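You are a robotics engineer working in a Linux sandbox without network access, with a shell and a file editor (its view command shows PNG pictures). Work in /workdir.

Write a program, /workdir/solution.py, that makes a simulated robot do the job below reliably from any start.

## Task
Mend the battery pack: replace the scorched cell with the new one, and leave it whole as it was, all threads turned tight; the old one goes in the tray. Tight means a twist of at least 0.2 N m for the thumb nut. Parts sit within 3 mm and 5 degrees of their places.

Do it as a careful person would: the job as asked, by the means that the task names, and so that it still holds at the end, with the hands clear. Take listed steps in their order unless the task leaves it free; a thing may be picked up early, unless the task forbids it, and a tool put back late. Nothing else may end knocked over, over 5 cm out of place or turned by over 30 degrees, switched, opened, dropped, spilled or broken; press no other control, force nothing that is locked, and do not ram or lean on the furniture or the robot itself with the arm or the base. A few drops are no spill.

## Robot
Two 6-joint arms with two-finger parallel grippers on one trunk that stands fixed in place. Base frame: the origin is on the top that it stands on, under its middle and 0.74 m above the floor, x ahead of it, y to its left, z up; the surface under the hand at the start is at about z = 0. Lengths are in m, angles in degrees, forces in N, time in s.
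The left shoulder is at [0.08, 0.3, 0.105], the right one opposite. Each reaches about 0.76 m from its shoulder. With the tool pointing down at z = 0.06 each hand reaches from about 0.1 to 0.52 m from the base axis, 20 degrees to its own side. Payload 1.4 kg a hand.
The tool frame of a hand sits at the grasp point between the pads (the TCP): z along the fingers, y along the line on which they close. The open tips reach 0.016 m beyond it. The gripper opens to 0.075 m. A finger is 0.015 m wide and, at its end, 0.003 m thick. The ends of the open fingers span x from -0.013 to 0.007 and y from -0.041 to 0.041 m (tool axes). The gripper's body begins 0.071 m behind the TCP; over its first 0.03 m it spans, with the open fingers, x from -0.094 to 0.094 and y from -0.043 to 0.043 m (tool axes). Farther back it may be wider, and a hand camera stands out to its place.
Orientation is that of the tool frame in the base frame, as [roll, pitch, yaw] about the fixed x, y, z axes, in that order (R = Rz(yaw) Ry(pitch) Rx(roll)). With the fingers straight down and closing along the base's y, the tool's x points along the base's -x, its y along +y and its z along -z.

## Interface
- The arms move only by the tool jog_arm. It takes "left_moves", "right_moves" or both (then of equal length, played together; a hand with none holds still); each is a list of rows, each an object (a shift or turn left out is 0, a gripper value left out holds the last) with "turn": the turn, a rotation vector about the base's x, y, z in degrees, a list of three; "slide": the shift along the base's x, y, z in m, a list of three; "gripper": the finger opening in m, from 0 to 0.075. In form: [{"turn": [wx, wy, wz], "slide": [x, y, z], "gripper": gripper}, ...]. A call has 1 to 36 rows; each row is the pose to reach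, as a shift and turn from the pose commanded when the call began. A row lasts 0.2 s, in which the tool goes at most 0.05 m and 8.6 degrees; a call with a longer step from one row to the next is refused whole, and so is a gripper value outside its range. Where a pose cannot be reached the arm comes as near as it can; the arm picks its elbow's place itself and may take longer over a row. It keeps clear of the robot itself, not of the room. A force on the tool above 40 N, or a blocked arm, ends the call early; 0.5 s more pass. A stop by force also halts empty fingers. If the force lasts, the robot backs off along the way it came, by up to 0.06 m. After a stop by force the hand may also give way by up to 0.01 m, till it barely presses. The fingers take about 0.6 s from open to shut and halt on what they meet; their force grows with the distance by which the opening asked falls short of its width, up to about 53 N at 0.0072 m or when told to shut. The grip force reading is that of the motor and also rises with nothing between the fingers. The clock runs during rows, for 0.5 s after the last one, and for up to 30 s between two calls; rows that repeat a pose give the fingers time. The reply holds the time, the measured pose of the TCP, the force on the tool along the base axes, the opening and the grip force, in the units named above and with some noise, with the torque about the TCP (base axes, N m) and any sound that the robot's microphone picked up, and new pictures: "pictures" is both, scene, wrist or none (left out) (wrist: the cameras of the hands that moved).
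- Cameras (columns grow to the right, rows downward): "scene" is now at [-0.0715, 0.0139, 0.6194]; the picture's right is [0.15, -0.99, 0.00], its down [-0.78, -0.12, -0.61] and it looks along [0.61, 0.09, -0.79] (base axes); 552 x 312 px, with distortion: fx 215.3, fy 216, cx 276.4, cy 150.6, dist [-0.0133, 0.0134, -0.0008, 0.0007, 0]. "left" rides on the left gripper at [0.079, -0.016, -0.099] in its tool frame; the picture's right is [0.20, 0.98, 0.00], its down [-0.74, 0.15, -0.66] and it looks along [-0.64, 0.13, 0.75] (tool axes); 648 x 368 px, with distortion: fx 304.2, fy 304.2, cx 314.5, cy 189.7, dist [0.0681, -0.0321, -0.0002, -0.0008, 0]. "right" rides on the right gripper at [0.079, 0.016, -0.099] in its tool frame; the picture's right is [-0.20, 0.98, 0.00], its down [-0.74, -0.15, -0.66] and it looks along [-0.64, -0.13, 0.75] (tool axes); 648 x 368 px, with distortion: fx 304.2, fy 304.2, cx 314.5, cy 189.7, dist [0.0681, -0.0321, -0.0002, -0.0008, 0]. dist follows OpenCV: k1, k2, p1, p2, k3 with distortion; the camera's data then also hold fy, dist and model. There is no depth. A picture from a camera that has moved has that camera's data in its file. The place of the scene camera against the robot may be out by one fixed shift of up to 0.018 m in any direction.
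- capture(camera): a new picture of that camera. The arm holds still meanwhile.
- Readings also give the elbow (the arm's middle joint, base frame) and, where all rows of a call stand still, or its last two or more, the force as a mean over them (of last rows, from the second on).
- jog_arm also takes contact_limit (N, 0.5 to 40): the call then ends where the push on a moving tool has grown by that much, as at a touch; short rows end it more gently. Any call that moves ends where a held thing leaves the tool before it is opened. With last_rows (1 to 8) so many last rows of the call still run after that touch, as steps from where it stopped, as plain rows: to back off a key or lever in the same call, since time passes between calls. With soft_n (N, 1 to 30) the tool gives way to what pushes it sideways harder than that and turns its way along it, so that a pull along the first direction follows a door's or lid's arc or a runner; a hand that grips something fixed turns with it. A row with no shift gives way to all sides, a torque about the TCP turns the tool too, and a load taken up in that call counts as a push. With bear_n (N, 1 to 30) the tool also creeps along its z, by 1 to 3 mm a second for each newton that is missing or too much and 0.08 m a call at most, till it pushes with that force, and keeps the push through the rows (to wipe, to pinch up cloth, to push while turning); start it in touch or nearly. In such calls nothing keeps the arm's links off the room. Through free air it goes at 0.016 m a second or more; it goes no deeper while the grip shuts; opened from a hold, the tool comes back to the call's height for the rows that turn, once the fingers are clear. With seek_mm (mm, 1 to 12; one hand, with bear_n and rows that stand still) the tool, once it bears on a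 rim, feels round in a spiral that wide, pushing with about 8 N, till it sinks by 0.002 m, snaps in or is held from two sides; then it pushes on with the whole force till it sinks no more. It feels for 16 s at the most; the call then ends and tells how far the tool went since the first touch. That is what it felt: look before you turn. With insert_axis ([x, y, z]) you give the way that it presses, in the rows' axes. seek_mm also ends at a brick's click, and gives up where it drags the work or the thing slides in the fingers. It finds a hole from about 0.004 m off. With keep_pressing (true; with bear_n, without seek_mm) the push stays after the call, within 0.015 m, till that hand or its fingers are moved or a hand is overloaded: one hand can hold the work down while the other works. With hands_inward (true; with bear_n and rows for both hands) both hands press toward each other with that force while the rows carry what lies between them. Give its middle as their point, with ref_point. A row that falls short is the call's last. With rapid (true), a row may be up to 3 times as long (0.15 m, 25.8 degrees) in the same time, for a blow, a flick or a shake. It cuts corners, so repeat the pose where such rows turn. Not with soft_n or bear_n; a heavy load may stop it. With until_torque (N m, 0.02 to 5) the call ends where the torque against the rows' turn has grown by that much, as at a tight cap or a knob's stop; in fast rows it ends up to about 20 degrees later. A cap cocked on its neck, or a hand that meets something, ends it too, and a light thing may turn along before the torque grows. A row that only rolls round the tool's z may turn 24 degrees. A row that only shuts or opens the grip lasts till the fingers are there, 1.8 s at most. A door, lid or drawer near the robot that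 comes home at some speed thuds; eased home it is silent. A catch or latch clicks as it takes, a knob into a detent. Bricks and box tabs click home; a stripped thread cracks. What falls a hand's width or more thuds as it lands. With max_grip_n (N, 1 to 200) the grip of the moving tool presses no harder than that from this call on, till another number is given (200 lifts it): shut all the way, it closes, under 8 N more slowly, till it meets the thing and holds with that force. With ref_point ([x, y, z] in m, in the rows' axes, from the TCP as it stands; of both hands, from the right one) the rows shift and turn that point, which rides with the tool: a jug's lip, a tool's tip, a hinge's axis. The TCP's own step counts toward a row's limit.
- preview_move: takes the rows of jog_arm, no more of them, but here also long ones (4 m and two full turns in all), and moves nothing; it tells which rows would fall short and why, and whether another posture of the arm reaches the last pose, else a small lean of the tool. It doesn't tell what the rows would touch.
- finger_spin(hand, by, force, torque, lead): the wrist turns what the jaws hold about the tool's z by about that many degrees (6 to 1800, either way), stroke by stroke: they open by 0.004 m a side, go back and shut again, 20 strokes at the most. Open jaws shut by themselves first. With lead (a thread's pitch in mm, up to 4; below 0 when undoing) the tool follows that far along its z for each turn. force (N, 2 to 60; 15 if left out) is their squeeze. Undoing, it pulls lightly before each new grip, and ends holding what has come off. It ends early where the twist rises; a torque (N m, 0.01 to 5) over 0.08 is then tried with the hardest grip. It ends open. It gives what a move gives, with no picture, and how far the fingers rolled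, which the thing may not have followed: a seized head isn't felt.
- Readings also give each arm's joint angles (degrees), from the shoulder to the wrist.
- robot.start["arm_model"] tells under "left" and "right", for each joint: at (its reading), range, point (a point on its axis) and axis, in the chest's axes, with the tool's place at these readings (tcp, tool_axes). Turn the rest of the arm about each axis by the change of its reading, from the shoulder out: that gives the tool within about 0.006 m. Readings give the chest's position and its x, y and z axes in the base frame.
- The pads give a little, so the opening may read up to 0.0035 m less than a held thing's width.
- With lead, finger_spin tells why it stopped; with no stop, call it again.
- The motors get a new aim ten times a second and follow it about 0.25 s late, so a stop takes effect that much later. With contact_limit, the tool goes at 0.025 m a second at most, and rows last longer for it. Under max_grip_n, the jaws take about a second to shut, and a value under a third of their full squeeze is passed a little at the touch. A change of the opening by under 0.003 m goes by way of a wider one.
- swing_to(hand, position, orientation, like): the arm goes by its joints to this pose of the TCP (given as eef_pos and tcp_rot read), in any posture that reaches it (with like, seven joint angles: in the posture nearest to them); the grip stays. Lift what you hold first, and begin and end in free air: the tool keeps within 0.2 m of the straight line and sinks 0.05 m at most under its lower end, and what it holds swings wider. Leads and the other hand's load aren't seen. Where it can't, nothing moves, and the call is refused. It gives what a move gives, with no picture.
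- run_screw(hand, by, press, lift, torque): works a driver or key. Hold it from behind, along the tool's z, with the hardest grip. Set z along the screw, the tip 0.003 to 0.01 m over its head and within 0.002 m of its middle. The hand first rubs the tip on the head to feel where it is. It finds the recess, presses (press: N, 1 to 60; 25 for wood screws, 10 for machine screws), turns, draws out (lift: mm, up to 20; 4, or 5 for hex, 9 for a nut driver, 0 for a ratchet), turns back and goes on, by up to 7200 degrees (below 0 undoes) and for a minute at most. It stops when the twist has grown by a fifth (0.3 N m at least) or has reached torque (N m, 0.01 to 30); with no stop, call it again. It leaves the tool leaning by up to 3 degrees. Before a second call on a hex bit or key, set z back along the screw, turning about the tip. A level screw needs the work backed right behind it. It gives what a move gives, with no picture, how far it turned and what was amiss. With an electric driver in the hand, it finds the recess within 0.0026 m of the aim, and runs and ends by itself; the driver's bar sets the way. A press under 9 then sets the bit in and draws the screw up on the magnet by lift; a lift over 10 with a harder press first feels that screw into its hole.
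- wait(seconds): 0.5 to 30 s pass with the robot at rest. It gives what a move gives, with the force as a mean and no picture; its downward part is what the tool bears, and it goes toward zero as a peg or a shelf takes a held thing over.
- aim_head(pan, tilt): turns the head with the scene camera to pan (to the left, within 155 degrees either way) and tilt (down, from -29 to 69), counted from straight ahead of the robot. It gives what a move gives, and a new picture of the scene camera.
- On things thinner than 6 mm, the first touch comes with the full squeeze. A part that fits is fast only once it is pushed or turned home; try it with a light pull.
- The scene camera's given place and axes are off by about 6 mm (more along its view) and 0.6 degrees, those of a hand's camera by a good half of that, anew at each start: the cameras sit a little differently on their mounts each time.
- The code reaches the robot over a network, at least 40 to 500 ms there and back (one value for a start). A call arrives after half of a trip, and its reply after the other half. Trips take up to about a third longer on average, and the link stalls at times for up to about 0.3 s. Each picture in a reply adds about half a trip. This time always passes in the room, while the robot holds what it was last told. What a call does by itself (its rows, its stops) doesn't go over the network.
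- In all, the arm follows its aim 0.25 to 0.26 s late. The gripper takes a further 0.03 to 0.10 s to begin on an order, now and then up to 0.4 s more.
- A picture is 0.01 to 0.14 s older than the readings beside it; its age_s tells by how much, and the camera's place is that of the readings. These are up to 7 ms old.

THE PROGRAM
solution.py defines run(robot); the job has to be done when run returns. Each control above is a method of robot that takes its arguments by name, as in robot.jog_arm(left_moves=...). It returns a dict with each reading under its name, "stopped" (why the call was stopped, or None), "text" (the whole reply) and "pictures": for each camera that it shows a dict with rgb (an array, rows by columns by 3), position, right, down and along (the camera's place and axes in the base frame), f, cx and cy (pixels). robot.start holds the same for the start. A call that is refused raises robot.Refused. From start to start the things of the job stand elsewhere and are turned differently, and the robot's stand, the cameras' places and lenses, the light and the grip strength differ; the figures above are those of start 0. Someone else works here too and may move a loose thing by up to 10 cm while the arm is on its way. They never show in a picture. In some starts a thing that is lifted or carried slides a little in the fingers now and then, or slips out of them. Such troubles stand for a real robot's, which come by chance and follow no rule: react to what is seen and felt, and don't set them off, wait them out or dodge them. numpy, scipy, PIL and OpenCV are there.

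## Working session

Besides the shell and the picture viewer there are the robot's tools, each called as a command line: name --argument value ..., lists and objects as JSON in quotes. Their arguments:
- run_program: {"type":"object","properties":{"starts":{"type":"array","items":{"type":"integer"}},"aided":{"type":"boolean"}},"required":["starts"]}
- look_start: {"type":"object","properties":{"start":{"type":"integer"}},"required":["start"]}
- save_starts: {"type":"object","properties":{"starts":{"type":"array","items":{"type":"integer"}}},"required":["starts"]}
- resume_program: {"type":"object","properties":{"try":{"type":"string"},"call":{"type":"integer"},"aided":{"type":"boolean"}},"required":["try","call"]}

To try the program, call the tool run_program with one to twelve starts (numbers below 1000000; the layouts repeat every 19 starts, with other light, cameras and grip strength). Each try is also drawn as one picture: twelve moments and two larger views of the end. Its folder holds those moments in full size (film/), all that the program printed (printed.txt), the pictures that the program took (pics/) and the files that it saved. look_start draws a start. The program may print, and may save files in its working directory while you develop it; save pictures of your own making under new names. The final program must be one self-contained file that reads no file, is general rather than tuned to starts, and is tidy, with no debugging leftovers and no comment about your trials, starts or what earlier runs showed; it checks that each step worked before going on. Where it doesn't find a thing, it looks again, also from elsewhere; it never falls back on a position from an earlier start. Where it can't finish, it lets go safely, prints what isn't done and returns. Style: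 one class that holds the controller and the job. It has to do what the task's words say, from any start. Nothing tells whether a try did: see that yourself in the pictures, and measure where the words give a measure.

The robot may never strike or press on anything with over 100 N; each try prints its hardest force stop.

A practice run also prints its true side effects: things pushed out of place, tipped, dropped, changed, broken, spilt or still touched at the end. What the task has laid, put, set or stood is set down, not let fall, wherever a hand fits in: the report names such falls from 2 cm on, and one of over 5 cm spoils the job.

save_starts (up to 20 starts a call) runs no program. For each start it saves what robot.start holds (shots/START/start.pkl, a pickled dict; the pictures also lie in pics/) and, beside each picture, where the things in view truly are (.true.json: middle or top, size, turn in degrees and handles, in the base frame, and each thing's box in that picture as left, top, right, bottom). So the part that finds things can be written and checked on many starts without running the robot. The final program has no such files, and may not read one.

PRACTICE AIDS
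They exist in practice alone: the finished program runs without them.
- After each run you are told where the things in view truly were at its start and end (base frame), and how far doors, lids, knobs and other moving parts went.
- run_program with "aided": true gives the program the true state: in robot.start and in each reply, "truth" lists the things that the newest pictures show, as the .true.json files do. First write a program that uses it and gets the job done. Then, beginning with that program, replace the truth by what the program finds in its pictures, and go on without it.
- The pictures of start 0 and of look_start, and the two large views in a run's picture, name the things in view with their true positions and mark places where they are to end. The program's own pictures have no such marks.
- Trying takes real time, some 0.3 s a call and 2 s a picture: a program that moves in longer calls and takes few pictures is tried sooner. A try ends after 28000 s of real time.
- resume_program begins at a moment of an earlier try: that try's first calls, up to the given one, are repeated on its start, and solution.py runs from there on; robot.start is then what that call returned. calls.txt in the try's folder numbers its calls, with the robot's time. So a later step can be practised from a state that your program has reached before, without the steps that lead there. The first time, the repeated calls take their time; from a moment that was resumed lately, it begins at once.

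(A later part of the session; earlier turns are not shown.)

View /workdir/tmp/m.png

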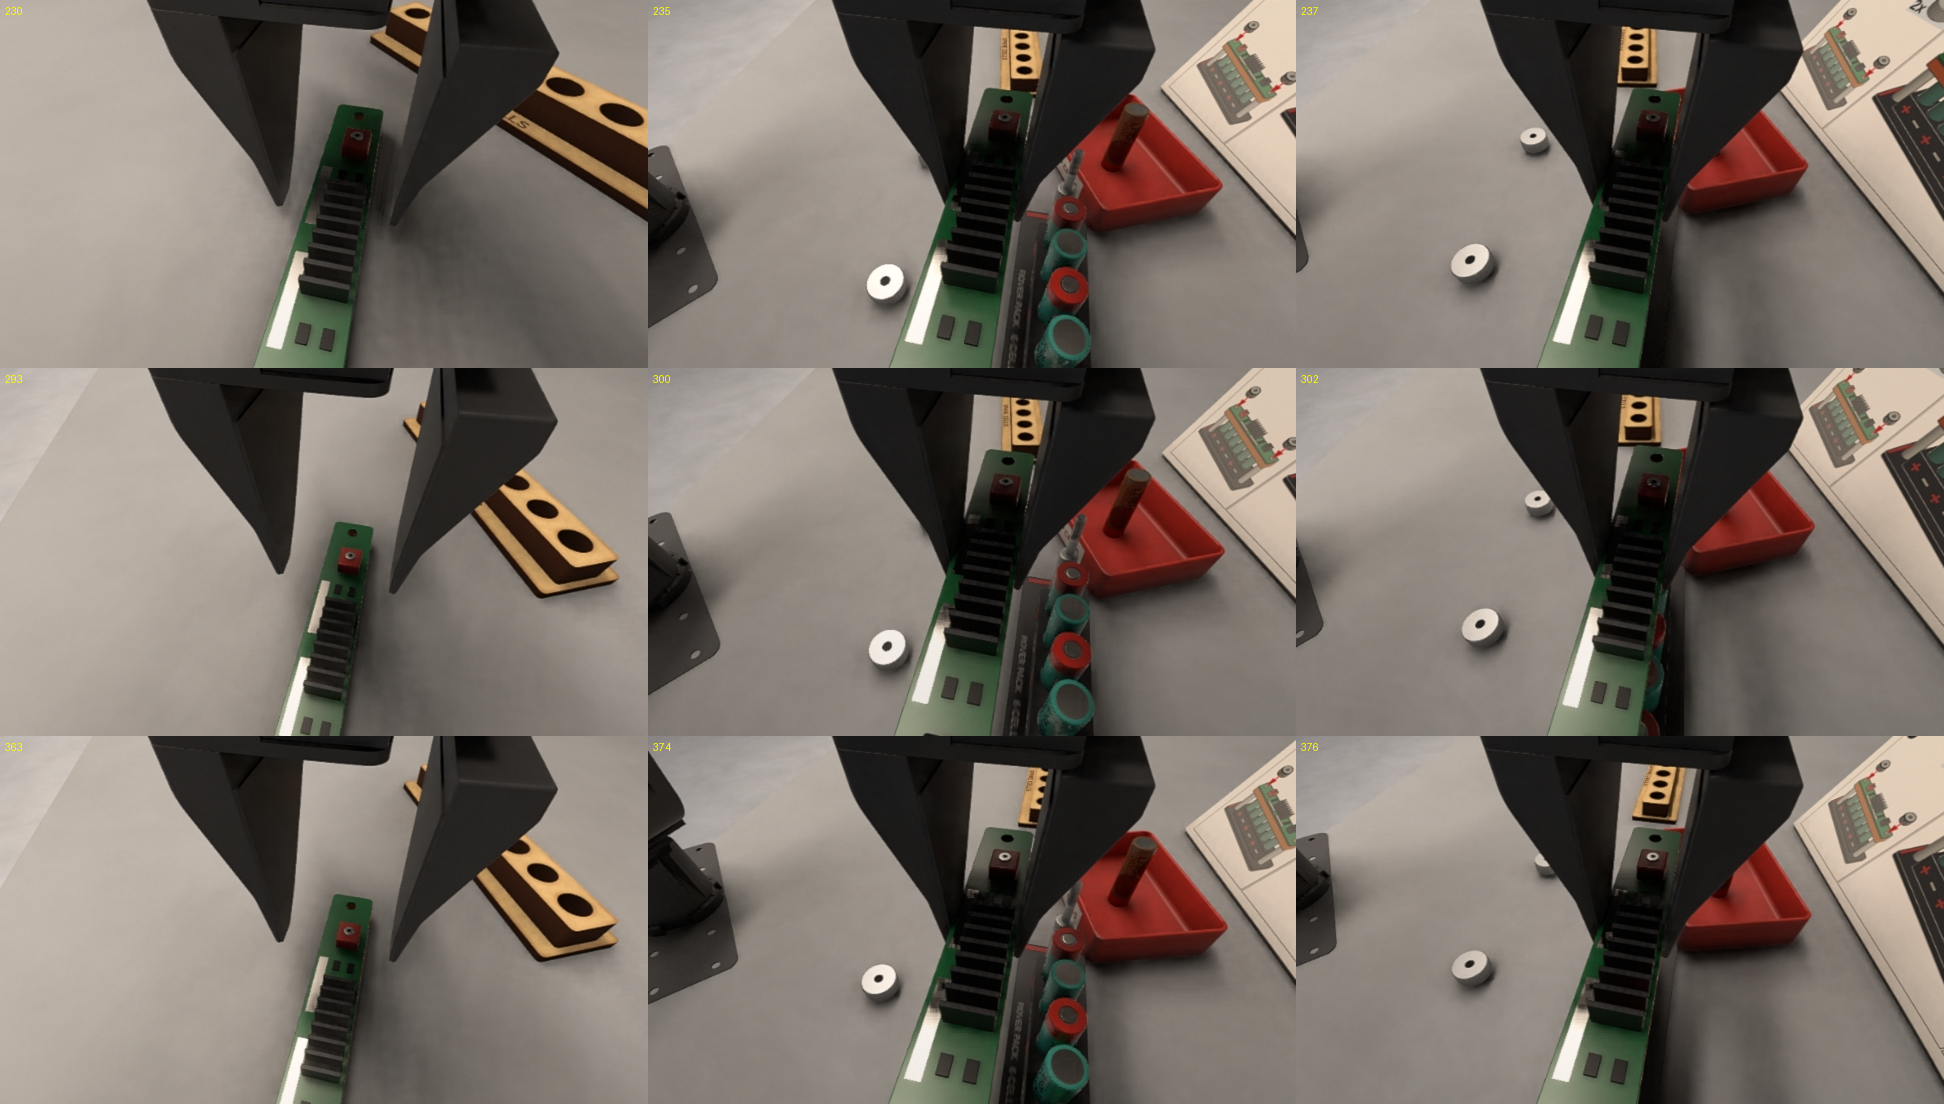

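```bash
cd /workdir; pgrep -fc fake.py; ls tmp/fk2 | wc -l; tail -qn1 tmp/fk2/*.txt | cut -c1-100 | sort | uniq -c | sort -rn | head -20; grep -lE "Trying|Error" tmp/fk2/*.txt | head -30; diff <(cat tmp/final_046.py) solution.py | wc -l
```

```text
5
49
     46 The pack is mended.
      1 Stopped, as the arm finds no way to a place. Not done: stand the new cell the right way up, take off
      1 #118 t=379 r=18 touch [ 332.2 -266.6   67. ]
tmp/fk2/47.txt
0
```

```bash
cd /workdir; pgrep -fa fake.py | head; tail -n 12 tmp/fk2/47.txt | cut -c1-220; grep -n "def way_to" -A60 src/ctrl.py src/job.py | head -130
```

```text
9864 xargs -P2 -I{} sh -c OMP_NUM_THREADS=1 python3 tmp/fake.py {} > tmp/fk2/{}.txt 2>&1
10026 sh -c OMP_NUM_THREADS=1 python3 tmp/fake.py 67 > tmp/fk2/67.txt 2>&1
10057 sh -c OMP_NUM_THREADS=1 python3 tmp/fake.py 68 > tmp/fk2/68.txt 2>&1
#16 t=37 r=7 grip 0.000 tool [ 130.8 -156.    45.7] F [-0.5, 0.4, 0.2] [0.01, -0.01, -0.01] gap 0.017 0.1
Trying again: the arm finds no way to a place
#17 t=39 r=10 move [ 130.8 -156.    60.7] miss [ 0.  0.  0. -0. -0.  0.] F [-0.5, 0.4, 0.2]
Trying again: the arm finds no way to a place
#18 t=40 r=12 move [ 130.8 -156.    75.7] miss [-0.  0. -0.  0.  0. -0.] F [-0.5, 0.4, 0.2]
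Trying again: the arm finds no way to a place
#19 t=42 r=14 move [ 130.8 -156.    90.7] miss [ 0.  0. -0.  0. -0.  0.] F [-0.5, 0.4, 0.2]
Trying again: the arm finds no way to a place
#20 t=43 r=16 move [ 130.8 -156.   105.7] miss [ 0.  0. -0.  0.  0. -0.] F [-0.5, 0.4, 0.2]
#21 t=45 r=18 move [ 130.8 -156.   120.7] miss [-0.  0.  0. -0. -0. -0.] F [-0.5, 0.4, 0.2]
The hand can't get clear: the arm finds no way to a place
Stopped, as the arm finds no way to a place. Not done: stand the new cell the right way up, take off the first nut, take off the second nut, take off the board and spacer, put the scorched cell in the tray, fit the new c
src/ctrl.py:208:    def way_to(self, goal, least=0.0):
src/ctrl.py-209-        """The route to a goal that keeps best clear; None if it has less room than so much, and than its ends."""
src/ctrl.py-210-        def room(joints):
src/ctrl.py-211-            tools = self.tool_at(joints)
src/ctrl.py-212-            return np.minimum(self.arm_room(tools, points), scatter(tools, points)[..., 2].min(-1) + 0.01)
src/ctrl.py-213-
src/ctrl.py-214-        points = HULL if self.held is None else np.vstack([HULL, apply(self.held.frame, skin(self.held.shape))])
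src/ctrl.py-215-        at_ends = room(np.array([self.joints(), self.joints_for(goal)])).min()
src/ctrl.py-216-        best = Record(cost=np.inf, room=-np.inf)
src/ctrl.py-217-        for number, parts in enumerate(self.routes(goal)):
src/ctrl.py-218-            path = np.vstack([self.joints(), *parts])
src/ctrl.py-219-            rooms = room(np.linspace(path[:-1], path[1:], 3)[1:])
src/ctrl.py-220-            cost = (30 * np.exp(-rooms / 0.006) + 200 * np.exp(-rooms / 0.002)).sum() + len(path) + 2 * len(parts)
src/ctrl.py-221-            if cost < best.cost:
src/ctrl.py-222-                best = Record(cost=cost, room=rooms.min(), parts=parts)
src/ctrl.py-223-            if number > 12 and best.room > min(at_ends - MM, 0.015):
src/ctrl.py-224-                break
src/ctrl.py-225-        return best.parts if best.room >= min(at_ends - 3 * MM, least) else None
src/ctrl.py-226-
src/ctrl.py-227-    def travel(self, goal, **options):
src/ctrl.py-228-        """Takes the hand, and what it holds, to a goal."""
src/ctrl.py-229-        self.play = np.zeros(6)
src/ctrl.py-230-        if slack(self.joints_for(goal)) < -1:
src/ctrl.py-231-            raise RuntimeError("a place is out of the arm's reach")
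src/ctrl.py-232-        parts = self.way_to(goal)
src/ctrl.py-233-        if not parts:
src/ctrl.py-234-            raise RuntimeError("the arm finds no way to a place")
src/ctrl.py-235-        if not self.follow(*parts, **options):
src/ctrl.py-236-            raise RuntimeError(f"the hand was stopped on its way ({self.reply['stopped']})")
src/ctrl.py-237-
src/ctrl.py-238-    # ------------------------------------------------------------ the hand's camera
src/ctrl.py-239-
src/ctrl.py-240-    def look(self, calibrate=False):
src/ctrl.py-241-        """A picture of the hand's camera, with the fingers masked out."""
src/ctrl.py-242-        view = develop(self.call("capture", camera=self.side)["pictures"][self.side], self.mount)
src/ctrl.py-243-        gap = self.reading("finger_gap")
src/ctrl.py-244-        if calibrate:
src/ctrl.py-245-            self.calibrate(view, gap)
src/ctrl.py-246-        for hull in (FINGER[:5], np.vstack([FINGER[[0, 4, 5]], FINGER_ROOT])):
src/ctrl.py-247-            for side in (-1, 1):
src/ctrl.py-248-                hide(view, (hull + [0, gap / 2, 0]) * [1, side, 1])
src/ctrl.py-249-        hide(view, (CARRIAGE - [0, gap / 2, 0]) * [1, -1 if self.side == "left" else 1, 1])
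src/ctrl.py-250-        view.frame = self.tool() @ self.mount
src/ctrl.py-251-        return view
src/ctrl.py-252-
src/ctrl.py-253-    def calibrate(self, view, gap):
src/ctrl.py-254-        """Learns from the fingers' outline how the camera sits on the hand."""
src/ctrl.py-255-        found = fit(view, None, np.eye(4), self.mount_doubt, edges=finger_edges(gap),
src/ctrl.py-256-                    reaches=(26, 18, 12, 8, 5, 3, 2, 2))
src/ctrl.py-257-        if found.support > 0.6:
src/ctrl.py-258-            self.mount = view.frame = inverse(found.frame) @ self.mount
src/ctrl.py-259-            self.mount_doubt = np.linalg.inv(np.linalg.inv(self.mount_doubt) + found.certainty)
src/ctrl.py-260-
src/ctrl.py-261-    def bearing(self, state, play=1.0):
src/ctrl.py-262-        """How the arm's errors, the pack's place and the joints' play bear on the pack as seen, and their doubt."""
src/ctrl.py-263-        posture = self.foot + self.shift + state[6:9], self.joints() + self.offsets + state[:6] + state[12:]
src/ctrl.py-264-        pack = nudged(self.pack, LEVEL @ state[9:12])
src/ctrl.py-265-        turns = -levers(*posture, pack[:3, 3])
src/ctrl.py-266-        return Record(camera=forward(*posture) @ self.mount, pack=pack,
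src/ctrl.py-267-                      doubt=block_diag(self.doubt, play * np.diag(PLAY ** 2)),
src/ctrl.py-268-                      slopes=np.hstack([turns, -np.eye(6, 3), LEVEL, turns]))
```

```bash
cd /workdir; wc -l src/*.py solution.py; cat src/job.py
```

```text
   310 src/ctrl.py
    85 src/devbase.py
    90 src/geom.py
   827 src/job.py
    65 src/kin.py
    21 src/model.py
   116 src/shapes.py
   331 src/vision.py
  1758 solution.py
  3603 total
    def fit_pack(self, view, guess, span):
        """The best of several fits of the pack to a picture; with a wide span it may have swung round the hand."""
        def starts():
            yield guess
            if wide:
                yield from swung(guess, self.tool()[:3, 3], np.radians([-21, -7, -14, -28, 7, 16, 26]))
            yield search(view, shape, guess, span, np.arange(-2 - 3 * wide, 3 + 3 * wide) * 5 * DEG, self.load())[0]
            for x, y in ((8, 0), (-8, 0), (0, 8), (0, -8), (16, 0), (-16, 0)):
                yield guess @ shifted(x * MM, y * MM)

        wide = span > 0.03
        shape, doubt = self.pack_shape(), 3 * self.pack_doubt() + np.diag(spread(12, 12, 0, 0, 0, 5) ** 2)
        fits = (fit(view, shape, guess, doubt, self.load(), start=start) for start in starts())
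        return best_of(fits, 0.75 if wide else 0.78)

    def watch_pack(self, span=0.015):
        """Takes a picture and learns from it where the pack is; gives the fit, or None if it isn't there."""
        view = self.look()
        if self.held:
            self.inspect(view)
        found = self.fit_pack(view, self.pack, span)
        expected = np.linalg.norm(difference(found.frame, self.pack) * [1, 1, 1, 0.1, 0.1, 0.1]) < 0.008
        if found.support < (0.43 if expected else 0.52) or found.count < 40:
            return None
        self.register(view, found)
        return found

    def inspect(self, view):
        """Measures how the held thing sits in the fingers."""
        tool = self.tool()
        axes = np.kron(np.eye(2), tool[:3, :3])
        doubt = axes @ np.diag(spread(3, 0.4, 3, 0.5, 3, 0.5) ** 2) @ axes.T
        fits = (fit(view, self.held.shape, tool @ self.held.frame, doubt, self.scenery(),
                    start=tool @ shifted(z=slide * MM) @ self.held.frame) for slide in (0, -4, 4, 8))
        found = best_of(fits, 0.8)
        if found.support > 0.6 or found.count > 160:
            self.held.frame = inverse(tool) @ found.frame
        return found

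    # ------------------------------------------------------------ finding things

    def survey(self):
        """Finds the things on the bench with the scene camera, keeping the best sight of each."""
        picture = self.call("capture", camera="scene")["pictures"]["scene"]
        view = develop(picture, camera_frame(picture))
        ball = np.stack(combine(*[[-0.036, 0.036]] * 3), -1)
        for side in ("left", "right"):
            foot = self.foot_of(side)
            frames = links(foot, backward(foot, self.read_tool(side)))
            chain = [foot * [1, 1, 0], *(frame[:3, 3] for frame in frames[1:5]), apply(frames[6], [-0.044, 0, -0.11])]
            for begin, end in zip(chain, chain[1:]):
                hide(view, np.vstack([begin + ball, end + ball]), grey=True)
            hide(view, apply(frames[6], HULL[(HULL[:, 2] > -0.11) & (HULL[:, 0] < 0.02)]), grey=True)
        for name, shape in (("tray", TRAY), ("pack", self.pack_shape()), ("holder", HOLDER),
                            ("leaflet", LEAFLET), ("new cell", CELL)):
            if name == "leaflet":
                frame, score = scan_leaflet(view)
            else:
                paint, rests = KINDS[name.split()[0]]
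                frame, score = scan(view, shape, paint, rests[:1])
            if name not in self.surveyed or score > self.surveyed[name].score:
                self.surveyed[name] = Record(shape=shape, frame=frame, score=score)
            if self.surveyed[name].score > 0.3:
                cover(view, shape, self.surveyed[name].frame)

    def viewpoints(self, place, distance):
        """Tool frames from which the hand's camera sees a place from three sides; none if it is too far."""
        yaw, lean, more = combine(np.arange(0, 360, 15) * DEG, np.arange(0, 41, 10) * DEG, [0, 0.03])
        tools = pose(place) @ downward(yaw, lean) @ shifted(0.02 + more, 0, -distance - more)
        room = self.rate(tools, rise=0)
        score = np.where(room > 0.005, room - 0.015 * lean - 0.1 * more, -1)
        roll = np.nan_to_num(self.joints_for(tools)[:, 5])
        return [tools[(score - 0.02 * abs(roll - wanted)).argmax()] for wanted in (0, -1.2, 1.2) if score.max() > -1]

    def roam(self, place, distance):
        """Yields pictures of a place from three sides, and then of the rest of the bench."""
        spots = np.stack(combine([0.15, 0.33, 0.51], np.arange(-0.45, 0.46, 0.18), [0.06]), -1)
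        spots = spots[on_bench(*spots.T[:2])]
        for spot in [None, *spots[np.linalg.norm(spots - place, axis=1).argsort()]]:
            for tool in self.viewpoints(place, distance) if spot is None else self.viewpoints(spot, 0.1)[:1]:
                self.travel(tool, grip=None if self.held else 0.075)
                yield self.look(calibrate=not self.held)

    def right_way_round(self, view, frame):
        """Whether the picture is red where a pack at this frame is; its outline is much the same both ways."""
        redness = painted(view, self.pack_shape(), frame, RED)[1][:, 1]
        return len(redness) > 10 and (redness > 0.5).mean() > 0.3

    def seek_pack(self):
        """Finds the pack, and which way round it stands, from above it; gives the picture."""
        for view in self.roam(self.on_pack(0, 60), 0.09):
            for wide in (False, True):
                guess = scan(view, self.pack_shape(), ORANGE if "lid" in self.fitted else TEAL,
                             [UPRIGHT])[0] if wide else self.pack
                for turn in (0, np.pi):
                    found = self.fit_pack(view, guess @ turned(Z, turn), 0.05)
                    if found.support > 0.66 and found.count > 150 and self.right_way_round(view, found.frame):
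                        self.pack = flat(*found.frame[:2, 3], heading(found.frame))
                        self.unsettle(0.03, 10)
                        self.register(view, found)
                        return view
        raise RuntimeError("the pack can't be found")

    def hover(self, goal, **options):
        """Takes the hand to goal(), a frame that depends on where the pack is seen."""
        for _ in range(3):
            aim = goal()
            self.travel(aim, **options)
            self.unsettle(0.001, 0.5)
            if not self.watch_pack():
                self.seek_pack()
            elif np.linalg.norm(goal()[:3, 3] - aim[:3, 3]) < 0.008:
                self.home = self.pack if self.home is None else self.home
                return
        raise RuntimeError("the pack can't be made out from near by")

    def sight(self, view, name, span=0.025):
        """Seeks a loose thing in a picture, so far round its last place or, with no span, all over."""
        thing, others = self.things[name], self.scenery(name) + self.load()
        spins = span and thing.shape[:, 7].all() and abs(thing.frame[2, 2]) > 0.9
        if span:
            guesses = [thing.frame @ end for end in (UPRIGHT, FLIP)[:1 + (name == "new cell")]]
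            guesses += [search(view, thing.shape, guess, span, [0] if spins else np.radians([-8, -4, 0, 4, 8]),
                               others)[0] for guess in guesses]
        else:
            for body in others:
                cover(view, *body)
            guesses = [scan(view, thing.shape, *KINDS[name.split()[0]])[0]]
        fits = [best_fit(view, thing.shape, guess, spread(8, 8, 1.5, 0.5, 0.5, 0.1 if spins else 5), others)
                for guess in guesses]
        found = max(fits, key=lambda found: found.support * (found.count > 25)
                    + search(view, thing.shape, found.frame, 2 * MM, others=others)[1])
        if found.support > 0.6 and found.count > 25:
            thing.frame = found.frame
        return thing.frame is found.frame

    def locate(self, name):
        """Measures where a loose thing is; False if that is not where it was believed to be."""
        before, start, gap = self.things[name].frame, self.tool(), self.reading("finger_gap")
        near = self.sight(self.look(), name)
        if not (near or any(self.sight(view, name, None) for view in self.roam(before[:3, 3], 0.12))):
            raise RuntimeError(f"the {name} can't be found")
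        now = self.things[name].frame
        if np.linalg.norm(now[:3, 3] - before[:3, 3]) > 0.008 or now[:3, 2] @ before[:3, 2] < 0.95:
            return False
        if not near:
            self.things[name].frame = pose(now[:3, 3], before[:3, :3])
            self.travel(start, grip=None if self.held else gap)
        return True

    def refine(self, name):
        """Corrects the place of a loose thing between the fingers, if a picture shows it well."""
        thing = self.things[name]
        found = best_fit(self.look(), thing.shape, thing.frame, spread(3, 3, 1.5, 0.5, 0.5, 1), self.scenery(name))
        if found.support > 0.6 and np.linalg.norm(difference(found.frame, thing.frame)[:3]) < 0.008:
            thing.frame = found.frame
        return found

    def scorched_slot(self, view):
        """The one slot whose cell shows no colour of a sound one, if the picture tells."""
        points, tone = painted(view, self.pack_shape(), self.pack, TEAL)
        x, _, z = points.T / MM
        sides = [-tone[(abs(x - slot) < 8) & (z > 33) & (z < 57), 1] for slot in SLOTS]
        colours = np.array([np.median(side) if len(side) > 15 else np.inf for side in sides])
        order = np.argsort(colours)
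        return order[0] if colours[order[0]] < 0.15 and 0.3 < colours[order[1]] < np.inf else None

    # ------------------------------------------------------------ taking and setting down

    def on_pack(self, x, z):
        return apply(self.pack, np.stack(np.broadcast_arrays(x, 0, z), -1) * MM)

    def berth(self, name):
        """Where a part sits in the pack, as x and z, and how far above that it first catches; in mm."""
        if name.startswith("nut"):
            return POSTS[int(name[-1])], NUT_SEAT + THREAD, STUD_TOP - NUT_SEAT - THREAD
        return (0, LID_SEAT, STUD_TOP - LID_SEAT) if name == "lid" else (SLOTS[self.slot], CELL_SEAT, SOCKET)

    def seat(self, name):
        return pose(self.on_pack(*self.berth(name)[:2]), self.pack[:3, :3])

    def hold(self, name, shape, frame):
        """Shuts the fingers on a thing that lies between them."""
        gap = self.grip(0, 40)
        if abs(gap + 0.0015 - 2 * bounds(shape)[0, 3]) > 0.004:
            raise RuntimeError(f"the fingers missed the {name}")
        self.things.pop(name, None)
        self.fitted.pop(name, None)
        self.held = Record(name=name, shape=shape, frame=inverse(self.tool()) @ frame, gap=gap)
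        self.held.frame[1, 3] = 0

    def note_let_go(self):
        """Notes where the thing that has left the fingers will be: in its seat, or on the bench below."""
        name, shape, frame = self.held.name, self.held.shape, self.tool() @ self.held.frame
        x, z, mouth = self.berth(name)
        off = difference(frame, self.seat(name))[:3] / MM
        if np.hypot(*off[:2]) < 5 and off[2] < mouth - 2:
            self.fitted[name] = lifted(shape, x, z)
        else:
            self.things[name] = Record(shape=shape, frame=flat(*frame[:2, 3], heading(frame)) @ resting(shape, UPRIGHT))
        self.held = None

    def lose(self):
        self.lost = self.held.name
        self.note_let_go()
        raise RuntimeError(f"the {self.lost} slipped out of the fingers")

    def release(self, wider=0.012):
        if self.held:
            self.note_let_go()
        self.grip(min(0.075, self.reading("finger_gap") + wider))

    def rise(self, height, **options):
        self.move(self.eased(raised(self.tool(), height)), **options)

    def pick(self, name, grasps, ignore=()):
        """Picks a loose thing up by the grasp that has most room; False if none has any."""
        def above(tool):
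            clear = apply(thing.frame, skin(thing.shape))[:, 2].max() - apply(tool, HULL)[:, 2].min()
            return self.eased(raised(tool, clear + 0.022))

        thing = self.things[name]
        spins = ALL_ROUND if thing.shape[:, 7].all() else ALL_ROUND[:1]
        for _ in range(4):
            tools = (thing.frame @ spins[:, None] @ grasps).reshape(-1, 4, 4)
            slant = abs(tools[:, 2, 1])
            score = np.where(slant < 0.3, self.rate(tools, [name, *ignore], 0.04), -1)
            effort = np.abs(np.nan_to_num(self.joints_for(tools)) - self.joints()).max(1)
            best = next((k for k in np.argsort(0.002 * effort + 0.1 * slant - score)
                         if score[k] > 0.004 and slack(self.joints_for(above(tools[k]))) > 0
                         and self.way_to(above(tools[k]), 0.008)), None)
            if best is None:
                return False
            thing.frame, chosen = thing.frame @ spins[best // len(grasps)], grasps[best % len(grasps)]
            self.travel(above(tools[best]), grip=2 * bounds(thing.shape)[0, 3] + 0.02)
            if self.locate(name):
                self.move(raised(thing.frame @ chosen, 0.01))
                self.refine(name)
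                self.move(thing.frame @ chosen, pace=0.005)
                self.settle(thing.frame @ chosen, MM, 1)
                self.hold(name, thing.shape, thing.frame)
                return True
        raise RuntimeError(f"the {name} doesn't stay where it is seen")

    def fetch(self, name, grasps, makeshifts):
        """Picks a thing up by one of the grasps, if need be after moving it by a makeshift one, or the pack off it."""
        for _ in range(3):
            if self.pick(name, grasps):
                return
            if self.pick(name, makeshifts) or self.pick(name, makeshifts, ["nut 0", "nut 1"]):
                self.park(grasps)
            elif self.apart_from(name, self.pack[None])[0] < 0.06:
                self.shift_pack(name)
        raise RuntimeError(f"the hand can't get at the {name}")

    def bench_place(self, tilt, *later):
        """A free place of the bench for the held thing, tilted so, that also suits one of each later set of grasps."""
        x, y, yaw = combine(np.arange(0.1, 0.48, 0.02), np.arange(-0.42, 0.43, 0.02), np.arange(0, 360, 20) * DEG)
        out = np.hypot(x - self.foot[0], y - self.foot[1])
        usable = on_bench(x, y) & (out > 0.17) & (out < 0.39)
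        places = flat(x, y, yaw)[usable] @ resting(self.held.shape, tilt)
        apart = self.room(places, skin(self.held.shape))
        score = 0.7 * apart
        for grasps in [[inverse(self.held.frame)], *later]:
            left = score > 0
            score[left] = np.minimum(score[left], np.max([self.rate(places[left] @ tool) for tool in grasps], axis=0))
        if score.max() <= 0:
            raise RuntimeError(f"there is no room for the {self.held.name}")
        way = np.linalg.norm(places[:, :3, 3] - self.tool()[:3, 3], axis=1)
< truncated lines 280-542 >
....at_nut(post, 0, np.linspace(begin, end, 4))))
        self.undone[post] += 0.992 * (yaws[-1] - yaws[0]) / DEG
        self.fitted[f"nut {post}"] = lifted(NUT, POSTS[post], NUT_SEAT + self.nut_height(post))

    def reach_nut(self, post, roll):
        """Lowers the open fingers round a nut."""
        self.hover(lambda: self.at_nut(post, 20, roll), grip=0.034)
        self.settle(self.at_nut(post, 20, roll), 3 * MM, 1)
        self.move(self.at_nut(post, self.nut_height(post), roll))
        self.settle(self.at_nut(post, self.nut_height(post), roll), tries=1)

    def keep_to_nut(self, post, roll):
        """Sees that the open fingers stand round a nut, whose pack may have shifted."""
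        for _ in range(3):
            goal = self.at_nut(post, self.nut_height(post), roll)
            miss = np.linalg.norm(difference(goal, self.tool())[:3])
            if miss < 0.0065:
                return self.settle(goal, 3.5 * MM, 1)
            self.rise(0.02)
            self.reach_nut(post, roll)
        raise RuntimeError(f"the fingers don't get round the nut {post}")

    def twirl(self, post, turn, push=0):
        """One stroke that turns a loose nut to the left by up to so many degrees, aimed so many mm too deep.

        The fingers then let go and swing back round the nut, over the terminals.
        """
        begin = np.sign(turn) * ROLL
        end = begin - 2 * ROLL * np.clip(turn / STROKE, -1, 1)
        self.keep_to_nut(post, begin)
        self.count_turn(post, begin, end)
        height = self.nut_height(post)
        forth = self.joints_for(self.at_nut(post, height - push, begin + (end - begin) * EASE))
        back = self.joints_for(self.at_nut(post, height + (6 - height) * HUMP, end + (begin - end) * EASE))
        if not self.follow(0.022, forth, 0.036, back, rapid=True):
            raise RuntimeError(f"the hand was stopped at a nut ({self.reply['stopped']})")
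        self.unsettle(0.001, 0.7)
        if not (self.watch_pack() or self.watch_pack(0.04)):
            raise RuntimeError("the pack has shifted under the hand")

    def came_off(self):
        """Whether the nut in the fingers is seen to have risen from the pack, rather than lifting it."""
        self.unsettle(0.004, 5)
        found = self.fit_pack(self.look(), self.pack, 0.04)
        lift = (inverse(found.frame) @ self.tool() @ self.held.frame)[2, 3] / MM - NUT_SEAT - THREAD
        return lift > 5 and found.support > 0.42

    def draw_nut(self, post, turn):
        """Undoes a nut by so many degrees in one grip and lifts it; if it doesn't come off, lets it go again.

        A nut that jams against the top of its thread is turned back in.
        """
        name, height = f"nut {post}", self.nut_height(post)
        rolls = np.linspace(ROLL, ROLL - 2 * ROLL * turn / STROKE, 21)
        self.keep_to_nut(post, ROLL)
        self.count_turn(post, ROLL, rolls[-1])
        self.hold(name, NUT, raised(self.seat(name), (height - THREAD) * MM))
        jammed = not self.follow(self.joints_for(self.at_nut(post, THREAD, rolls[1:])), rapid=True, until_torque=0.08)
        self.rise(0.014, pace=0.003)
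        if self.came_off():
            return True
        self.held, self.fitted[name] = None, lifted(NUT, POSTS[post], NUT_SEAT + THREAD)
        self.move(self.at_nut(post, THREAD, self.joints()[5] / DEG), pace=0.004)
        self.release(0.011)
        self.rise(0.016)
        if jammed:
            self.undone[post] = FREE_TURN
            self.reach_nut(post, -ROLL)
            self.twirl(post, -170, push=3)
            self.rise(0.016)
        return False

    def take_nut_off(self, post):
        """Undoes a nut by count, and on until it can be lifted off, and parks it."""
        if f"nut {post}" not in self.fitted:
            return
        self.bring_pack_near(0.003)
        for least in (0, 120, 120, 120, 120, 120):
            self.reach_nut(post, ROLL)
            while self.undone[post] < FREE_TURN - 200:
                self.twirl(post, FREE_TURN - 170 - self.undone[post])
            if self.draw_nut(post, np.clip(FREE_TURN + 66 - self.undone[post], least, STROKE)):
                self.rise(0.01, pace=0.005)
                self.watch_pack(0.04)
                return self.park()
        raise RuntimeError(f"the nut {post} doesn't come off")

    def fit_nut(self, post):
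        name, self.undone[post] = f"nut {post}", FREE_TURN
        if name in self.fitted:
            return
        self.fetch(name, grasp(10.5)[None], grasp(10.5, np.arange(-30, 41, 10)))
        turns = turned(Z, np.pi * (1 - post) + np.radians([-40, 40, -90, 90, 180]))
        fitting = self.rate(raised(self.seat(name) @ turns, 0.02) @ grasp(10.5), ["pack"], 0.003) > 0.008
        turn = turns[fitting.argmax()]
        self.hover(lambda: raised(self.seat(name) @ turn, 0.026) @ inverse(self.held.frame))
        self.insert(turn)
        self.rise(0.022)

    def run_nut_down(self, post):
        """Turns a nut down its thread, by count, to somewhat above its seat."""
        if self.undone[post] > 100:
            self.bring_pack_near(0.003)
            self.reach_nut(post, -ROLL)
            while self.undone[post] > 100:
                self.twirl(post, 50 - self.undone[post], push=3 * (self.undone[post] > FREE_TURN - 400))
            self.rise(0.02)

    def braced(self, post, tool):
        """The joints' aim with which the tool, at a frame round a nut, presses the pack to the bench through it.

        As far as the fingers close along the pack, they also bear toward its far end, whose friction counts most.
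        """
        end, along = np.sign(POSTS[post]), tool[:3, 0] @ self.pack[:3, 1]
        force = self.pack[:3, :3] @ (BRACING * [end * along ** 2, end * along ** 2, 1])
        tilt = -end * along * X
        joints = self.joints_for(tool @ shifted(z=13 * MM) @ pose(turn=rotation(TILT * tilt)) @ shifted(z=-13 * MM))
        arms = levers(self.foot + self.shift, joints + self.offsets, self.on_pack(POSTS[post], NUT_SEAT + 10))
        return joints + np.r_[force, tool[:3, :3] @ tilt * TILTING] @ arms / STIFFNESS

    def wrench(self, post, roll, pieces, place):
        """From a roll of the wrist on, turns a braced nut to the right by so many times 30 degrees.

        It ends where the camera sees the pack slide along: the nut then resists with more than the bench's
        friction, and the pack is turned back by it, toward a place. Gives the degrees that the pack slid.
        """
        def play(path):
            if not self.follow(path, touch=True):
                raise RuntimeError(f"the hand was stopped at a nut ({self.reply['stopped']})")

        self.reach_nut(post, roll)
        self.keep_to_nut(post, roll)
        tools = self.at_nut(post, 0.5, roll) @ turned(Z, np.arange(-2, 6 * pieces + 1) * 5 * DEG)
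        free, braced = self.joints_for(tools), np.array([self.braced(post, tool) for tool in tools])
        if abs(self.grip(0) + 0.0015 - 2 * NUT[0, 2]) > 0.004:
            raise RuntimeError(f"the fingers missed the nut {post}")
        ramp = np.linspace(free[2], braced[2], 8)
        if not self.follow(ramp[1:], touch=True):
            play(ramp[1:6])
        for now in range(8, len(tools), 6):
            play(braced[now - 5:now + 1])
            before = self.pack
            self.unsettle(0.006, 10)
            if not self.watch_pack(0.04):
                raise RuntimeError("the pack can't be made out from the nut")
            slid = difference(before, self.pack)[5] / DEG
            if slid > 8:
                break
        play(np.linspace(braced[now], free[now], 6)[1:])
        back = round(difference(place, self.pack)[5] / DEG / 5) + 1
        if slid > 8 and back > 0:
            play(free[:now][::-1][:back])
            self.pack = flat(*before[:2, 3], heading(place))
            self.unsettle(0.006, 4)
        self.release(0.011)
        self.rise(0.02)
        return slid

    def tighten_nut(self, post):
        """Turns a nut to its seat, and on, with the fingers along the pack, until the pack slides twice instead."""
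        self.bring_pack_near(0.005)
        place, rolls, slides = self.pack, np.arange(12 - ROLL, ROLL - 26, 2), []
        if not any(self.wrench(post, rolls[0], 7, place) > 8 for _ in range(6)):
            raise RuntimeError(f"the nut {post} doesn't reach its seat")
        while len(slides) < 2 or min(slides[-2:]) < 15:
            if len(slides) == 10:
                raise RuntimeError(f"the nut {post} doesn't get tight")
            midway = self.at_nut(post, 0, rolls) @ turned(Z, 15 * DEG)
            slides.append(self.wrench(post, rolls[np.abs(midway[:, :3, 1] @ self.pack[:3, 0]).argmax()], 1, place))

    # ------------------------------------------------------------ the job

    def choose_arm(self):
        """Surveys the bench and takes the arm that has to stretch least."""
        def stretch(side):
            places = np.array([self.surveyed[name].frame[:3, 3] for name in ("pack", "pack", "tray", "new cell")])
            return ((np.hypot(*(places - self.foot_of(side)).T[:2]) - 0.38).clip(0) ** 2).sum()

        self.survey()
        self.use(min(("left", "right"), key=stretch))
        self.pack = self.surveyed["pack"].frame
        self.note_survey(np.zeros(3))
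        self.look(calibrate=True)

    def note_survey(self, error):
        self.things = {name: Record(shape=thing.shape, frame=pose(error) @ thing.frame)
                       for name, thing in self.surveyed.items()
                       if name in ("tray", "new cell") or name != "pack" and thing.score > 0.3}

    def get_bearings(self):
        """Looks at the pack from three sides to learn the arm's errors and which cell is scorched."""
        self.slot = self.scorched_slot(self.seek_pack())
        self.survey()
        error = (self.pack - self.surveyed["pack"].frame)[:3, 3]
        self.note_survey(error * (np.linalg.norm(error) < 0.04))
        for tool in self.viewpoints(self.on_pack(0, 60), 0.08)[1:]:
            self.travel(tool)
            view = self.look(calibrate=True)
            found = self.fit_pack(view, self.pack, 0.025)
            if found.support > 0.6:
                self.register(view, found)
                self.slot = self.scorched_slot(view) if self.slot is None else self.slot
        if self.slot is None:
            raise RuntimeError("no cell can be told as the scorched one")
        for name in ("tray", "new cell"):
            if self.surveyed[name].score < 0.3:
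                self.locate(name)
        del self.fitted[f"cell {self.slot}"]
        self.fitted["old cell"] = lifted(SCORCHED, SLOTS[self.slot], CELL_SEAT)
        cell = self.things["new cell"]
        cell.shape, cell.frame = for_slot(CELL, self.slot), cell.frame @ turned(Y, np.pi * self.slot)

    def check_pack(self):
        """Draws the hand clear and sees that the pack stands whole, with no nut left above the board."""
        view = self.seek_pack()
        for post in (0, 1):
            name = f"nut {post}"
            seat, rest = self.seat(name), [(shape, self.pack) for part, shape in self.fitted.items() if part != name]
            found = best_of((fit(view, NUT, seat, spread(0.5, 0.5, 6, 0.2, 0.2, 0.1), rest, start=raised(seat, depth))
                             for depth in np.linspace(-THREAD, 0, 3) * MM), 0.9)
            if found.support > 0.7 and difference(found.frame, seat)[2] > -THREAD / 2 * MM and found.count > 25:
                raise RuntimeError(f"the {name} stands above the board")

    def find_fallen(self, name):
        """Finds a part that has slipped from the fingers: in its seat, if it fell over that, or on the bench."""
        thing, seat = self.things[name], self.seat(name)
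        below = thing.frame
        if np.linalg.norm(difference(below, seat)[:2]) < 0.015:
            for tool in self.viewpoints(seat[:3, 3], 0.08):
                self.travel(tool, grip=0.075)
                thing.frame = seat
                found, thing.frame = self.refine(name), below
                if found.support > 0.6 and found.count > 25 and abs(difference(found.frame, seat)[2]) < 0.004:
                    self.fitted[name] = lifted(self.things.pop(name).shape, *self.berth(name)[:2])
                    return
        if not self.in_tray(name):
            self.locate(name)

    def recover(self):
        """Gets the hand free and empty after a step has failed, and finds what has slipped from it."""
        if self.held:
            self.rise(0.015)
            self.park()
        else:
            self.release(0.01 * (self.reading("grasp_force") > 5))
            self.rise(np.clip(0.14 - self.tool()[2, 3], 0, 0.04))
        if self.lost in self.things:
            self.find_fallen(self.lost)
        self.lost = None

    def attempt(self, step, *arguments):
        for tries_left in (4, 3, 2, 1, 0):
            try:
                if tries_left < 4:
                    self.recover()
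                return step(*arguments)
            except self.troubles as trouble:
                if not tries_left:
                    raise
                print(f"Trying again: {trouble}")

    def give_up(self):
        """Leaves the hand empty and clear, as far as that can be done safely."""
        self.lost = None
        try:
            self.recover()
        except self.troubles as trouble:
            print(f"The hand can't get clear: {trouble}")

    def mend(self):
        steps = [("survey the bench", self.choose_arm),
                 ("find the scorched cell", self.get_bearings),
                 ("bring the pack within reach", self.bring_pack_near),
                 ("stand the new cell the right way up", self.stand_up, "new cell"),
                 ("take off the first nut", self.take_nut_off, 0),
                 ("take off the second nut", self.take_nut_off, 1),
                 ("take off the board and spacer", self.take_lid_off),
                 ("put the scorched cell in the tray", self.discard_old_cell),
                 ("fit the new cell", self.fit_new_cell),
                 ("fit the spacer and board", self.fit_lid),
                 ("fit the first nut", self.fit_nut, 0),
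                 ("run the first nut down", self.run_nut_down, 0),
                 ("fit the second nut", self.fit_nut, 1),
                 ("run the second nut down", self.run_nut_down, 1),
                 ("tighten the first nut", self.tighten_nut, 0),
                 ("tighten the second nut", self.tighten_nut, 1),
                 ("put the pack back in its place", self.put_pack_back),
                 ("check the pack", self.check_pack)]
        for number, (_, *step) in enumerate(steps):
            try:
                self.attempt(*step)
            except self.troubles as trouble:
                self.give_up()
                print(f"Stopped, as {trouble}. Not done: {', '.join(step[0] for step in steps[number:])}.")
                return
        print("The pack is mended.")
```

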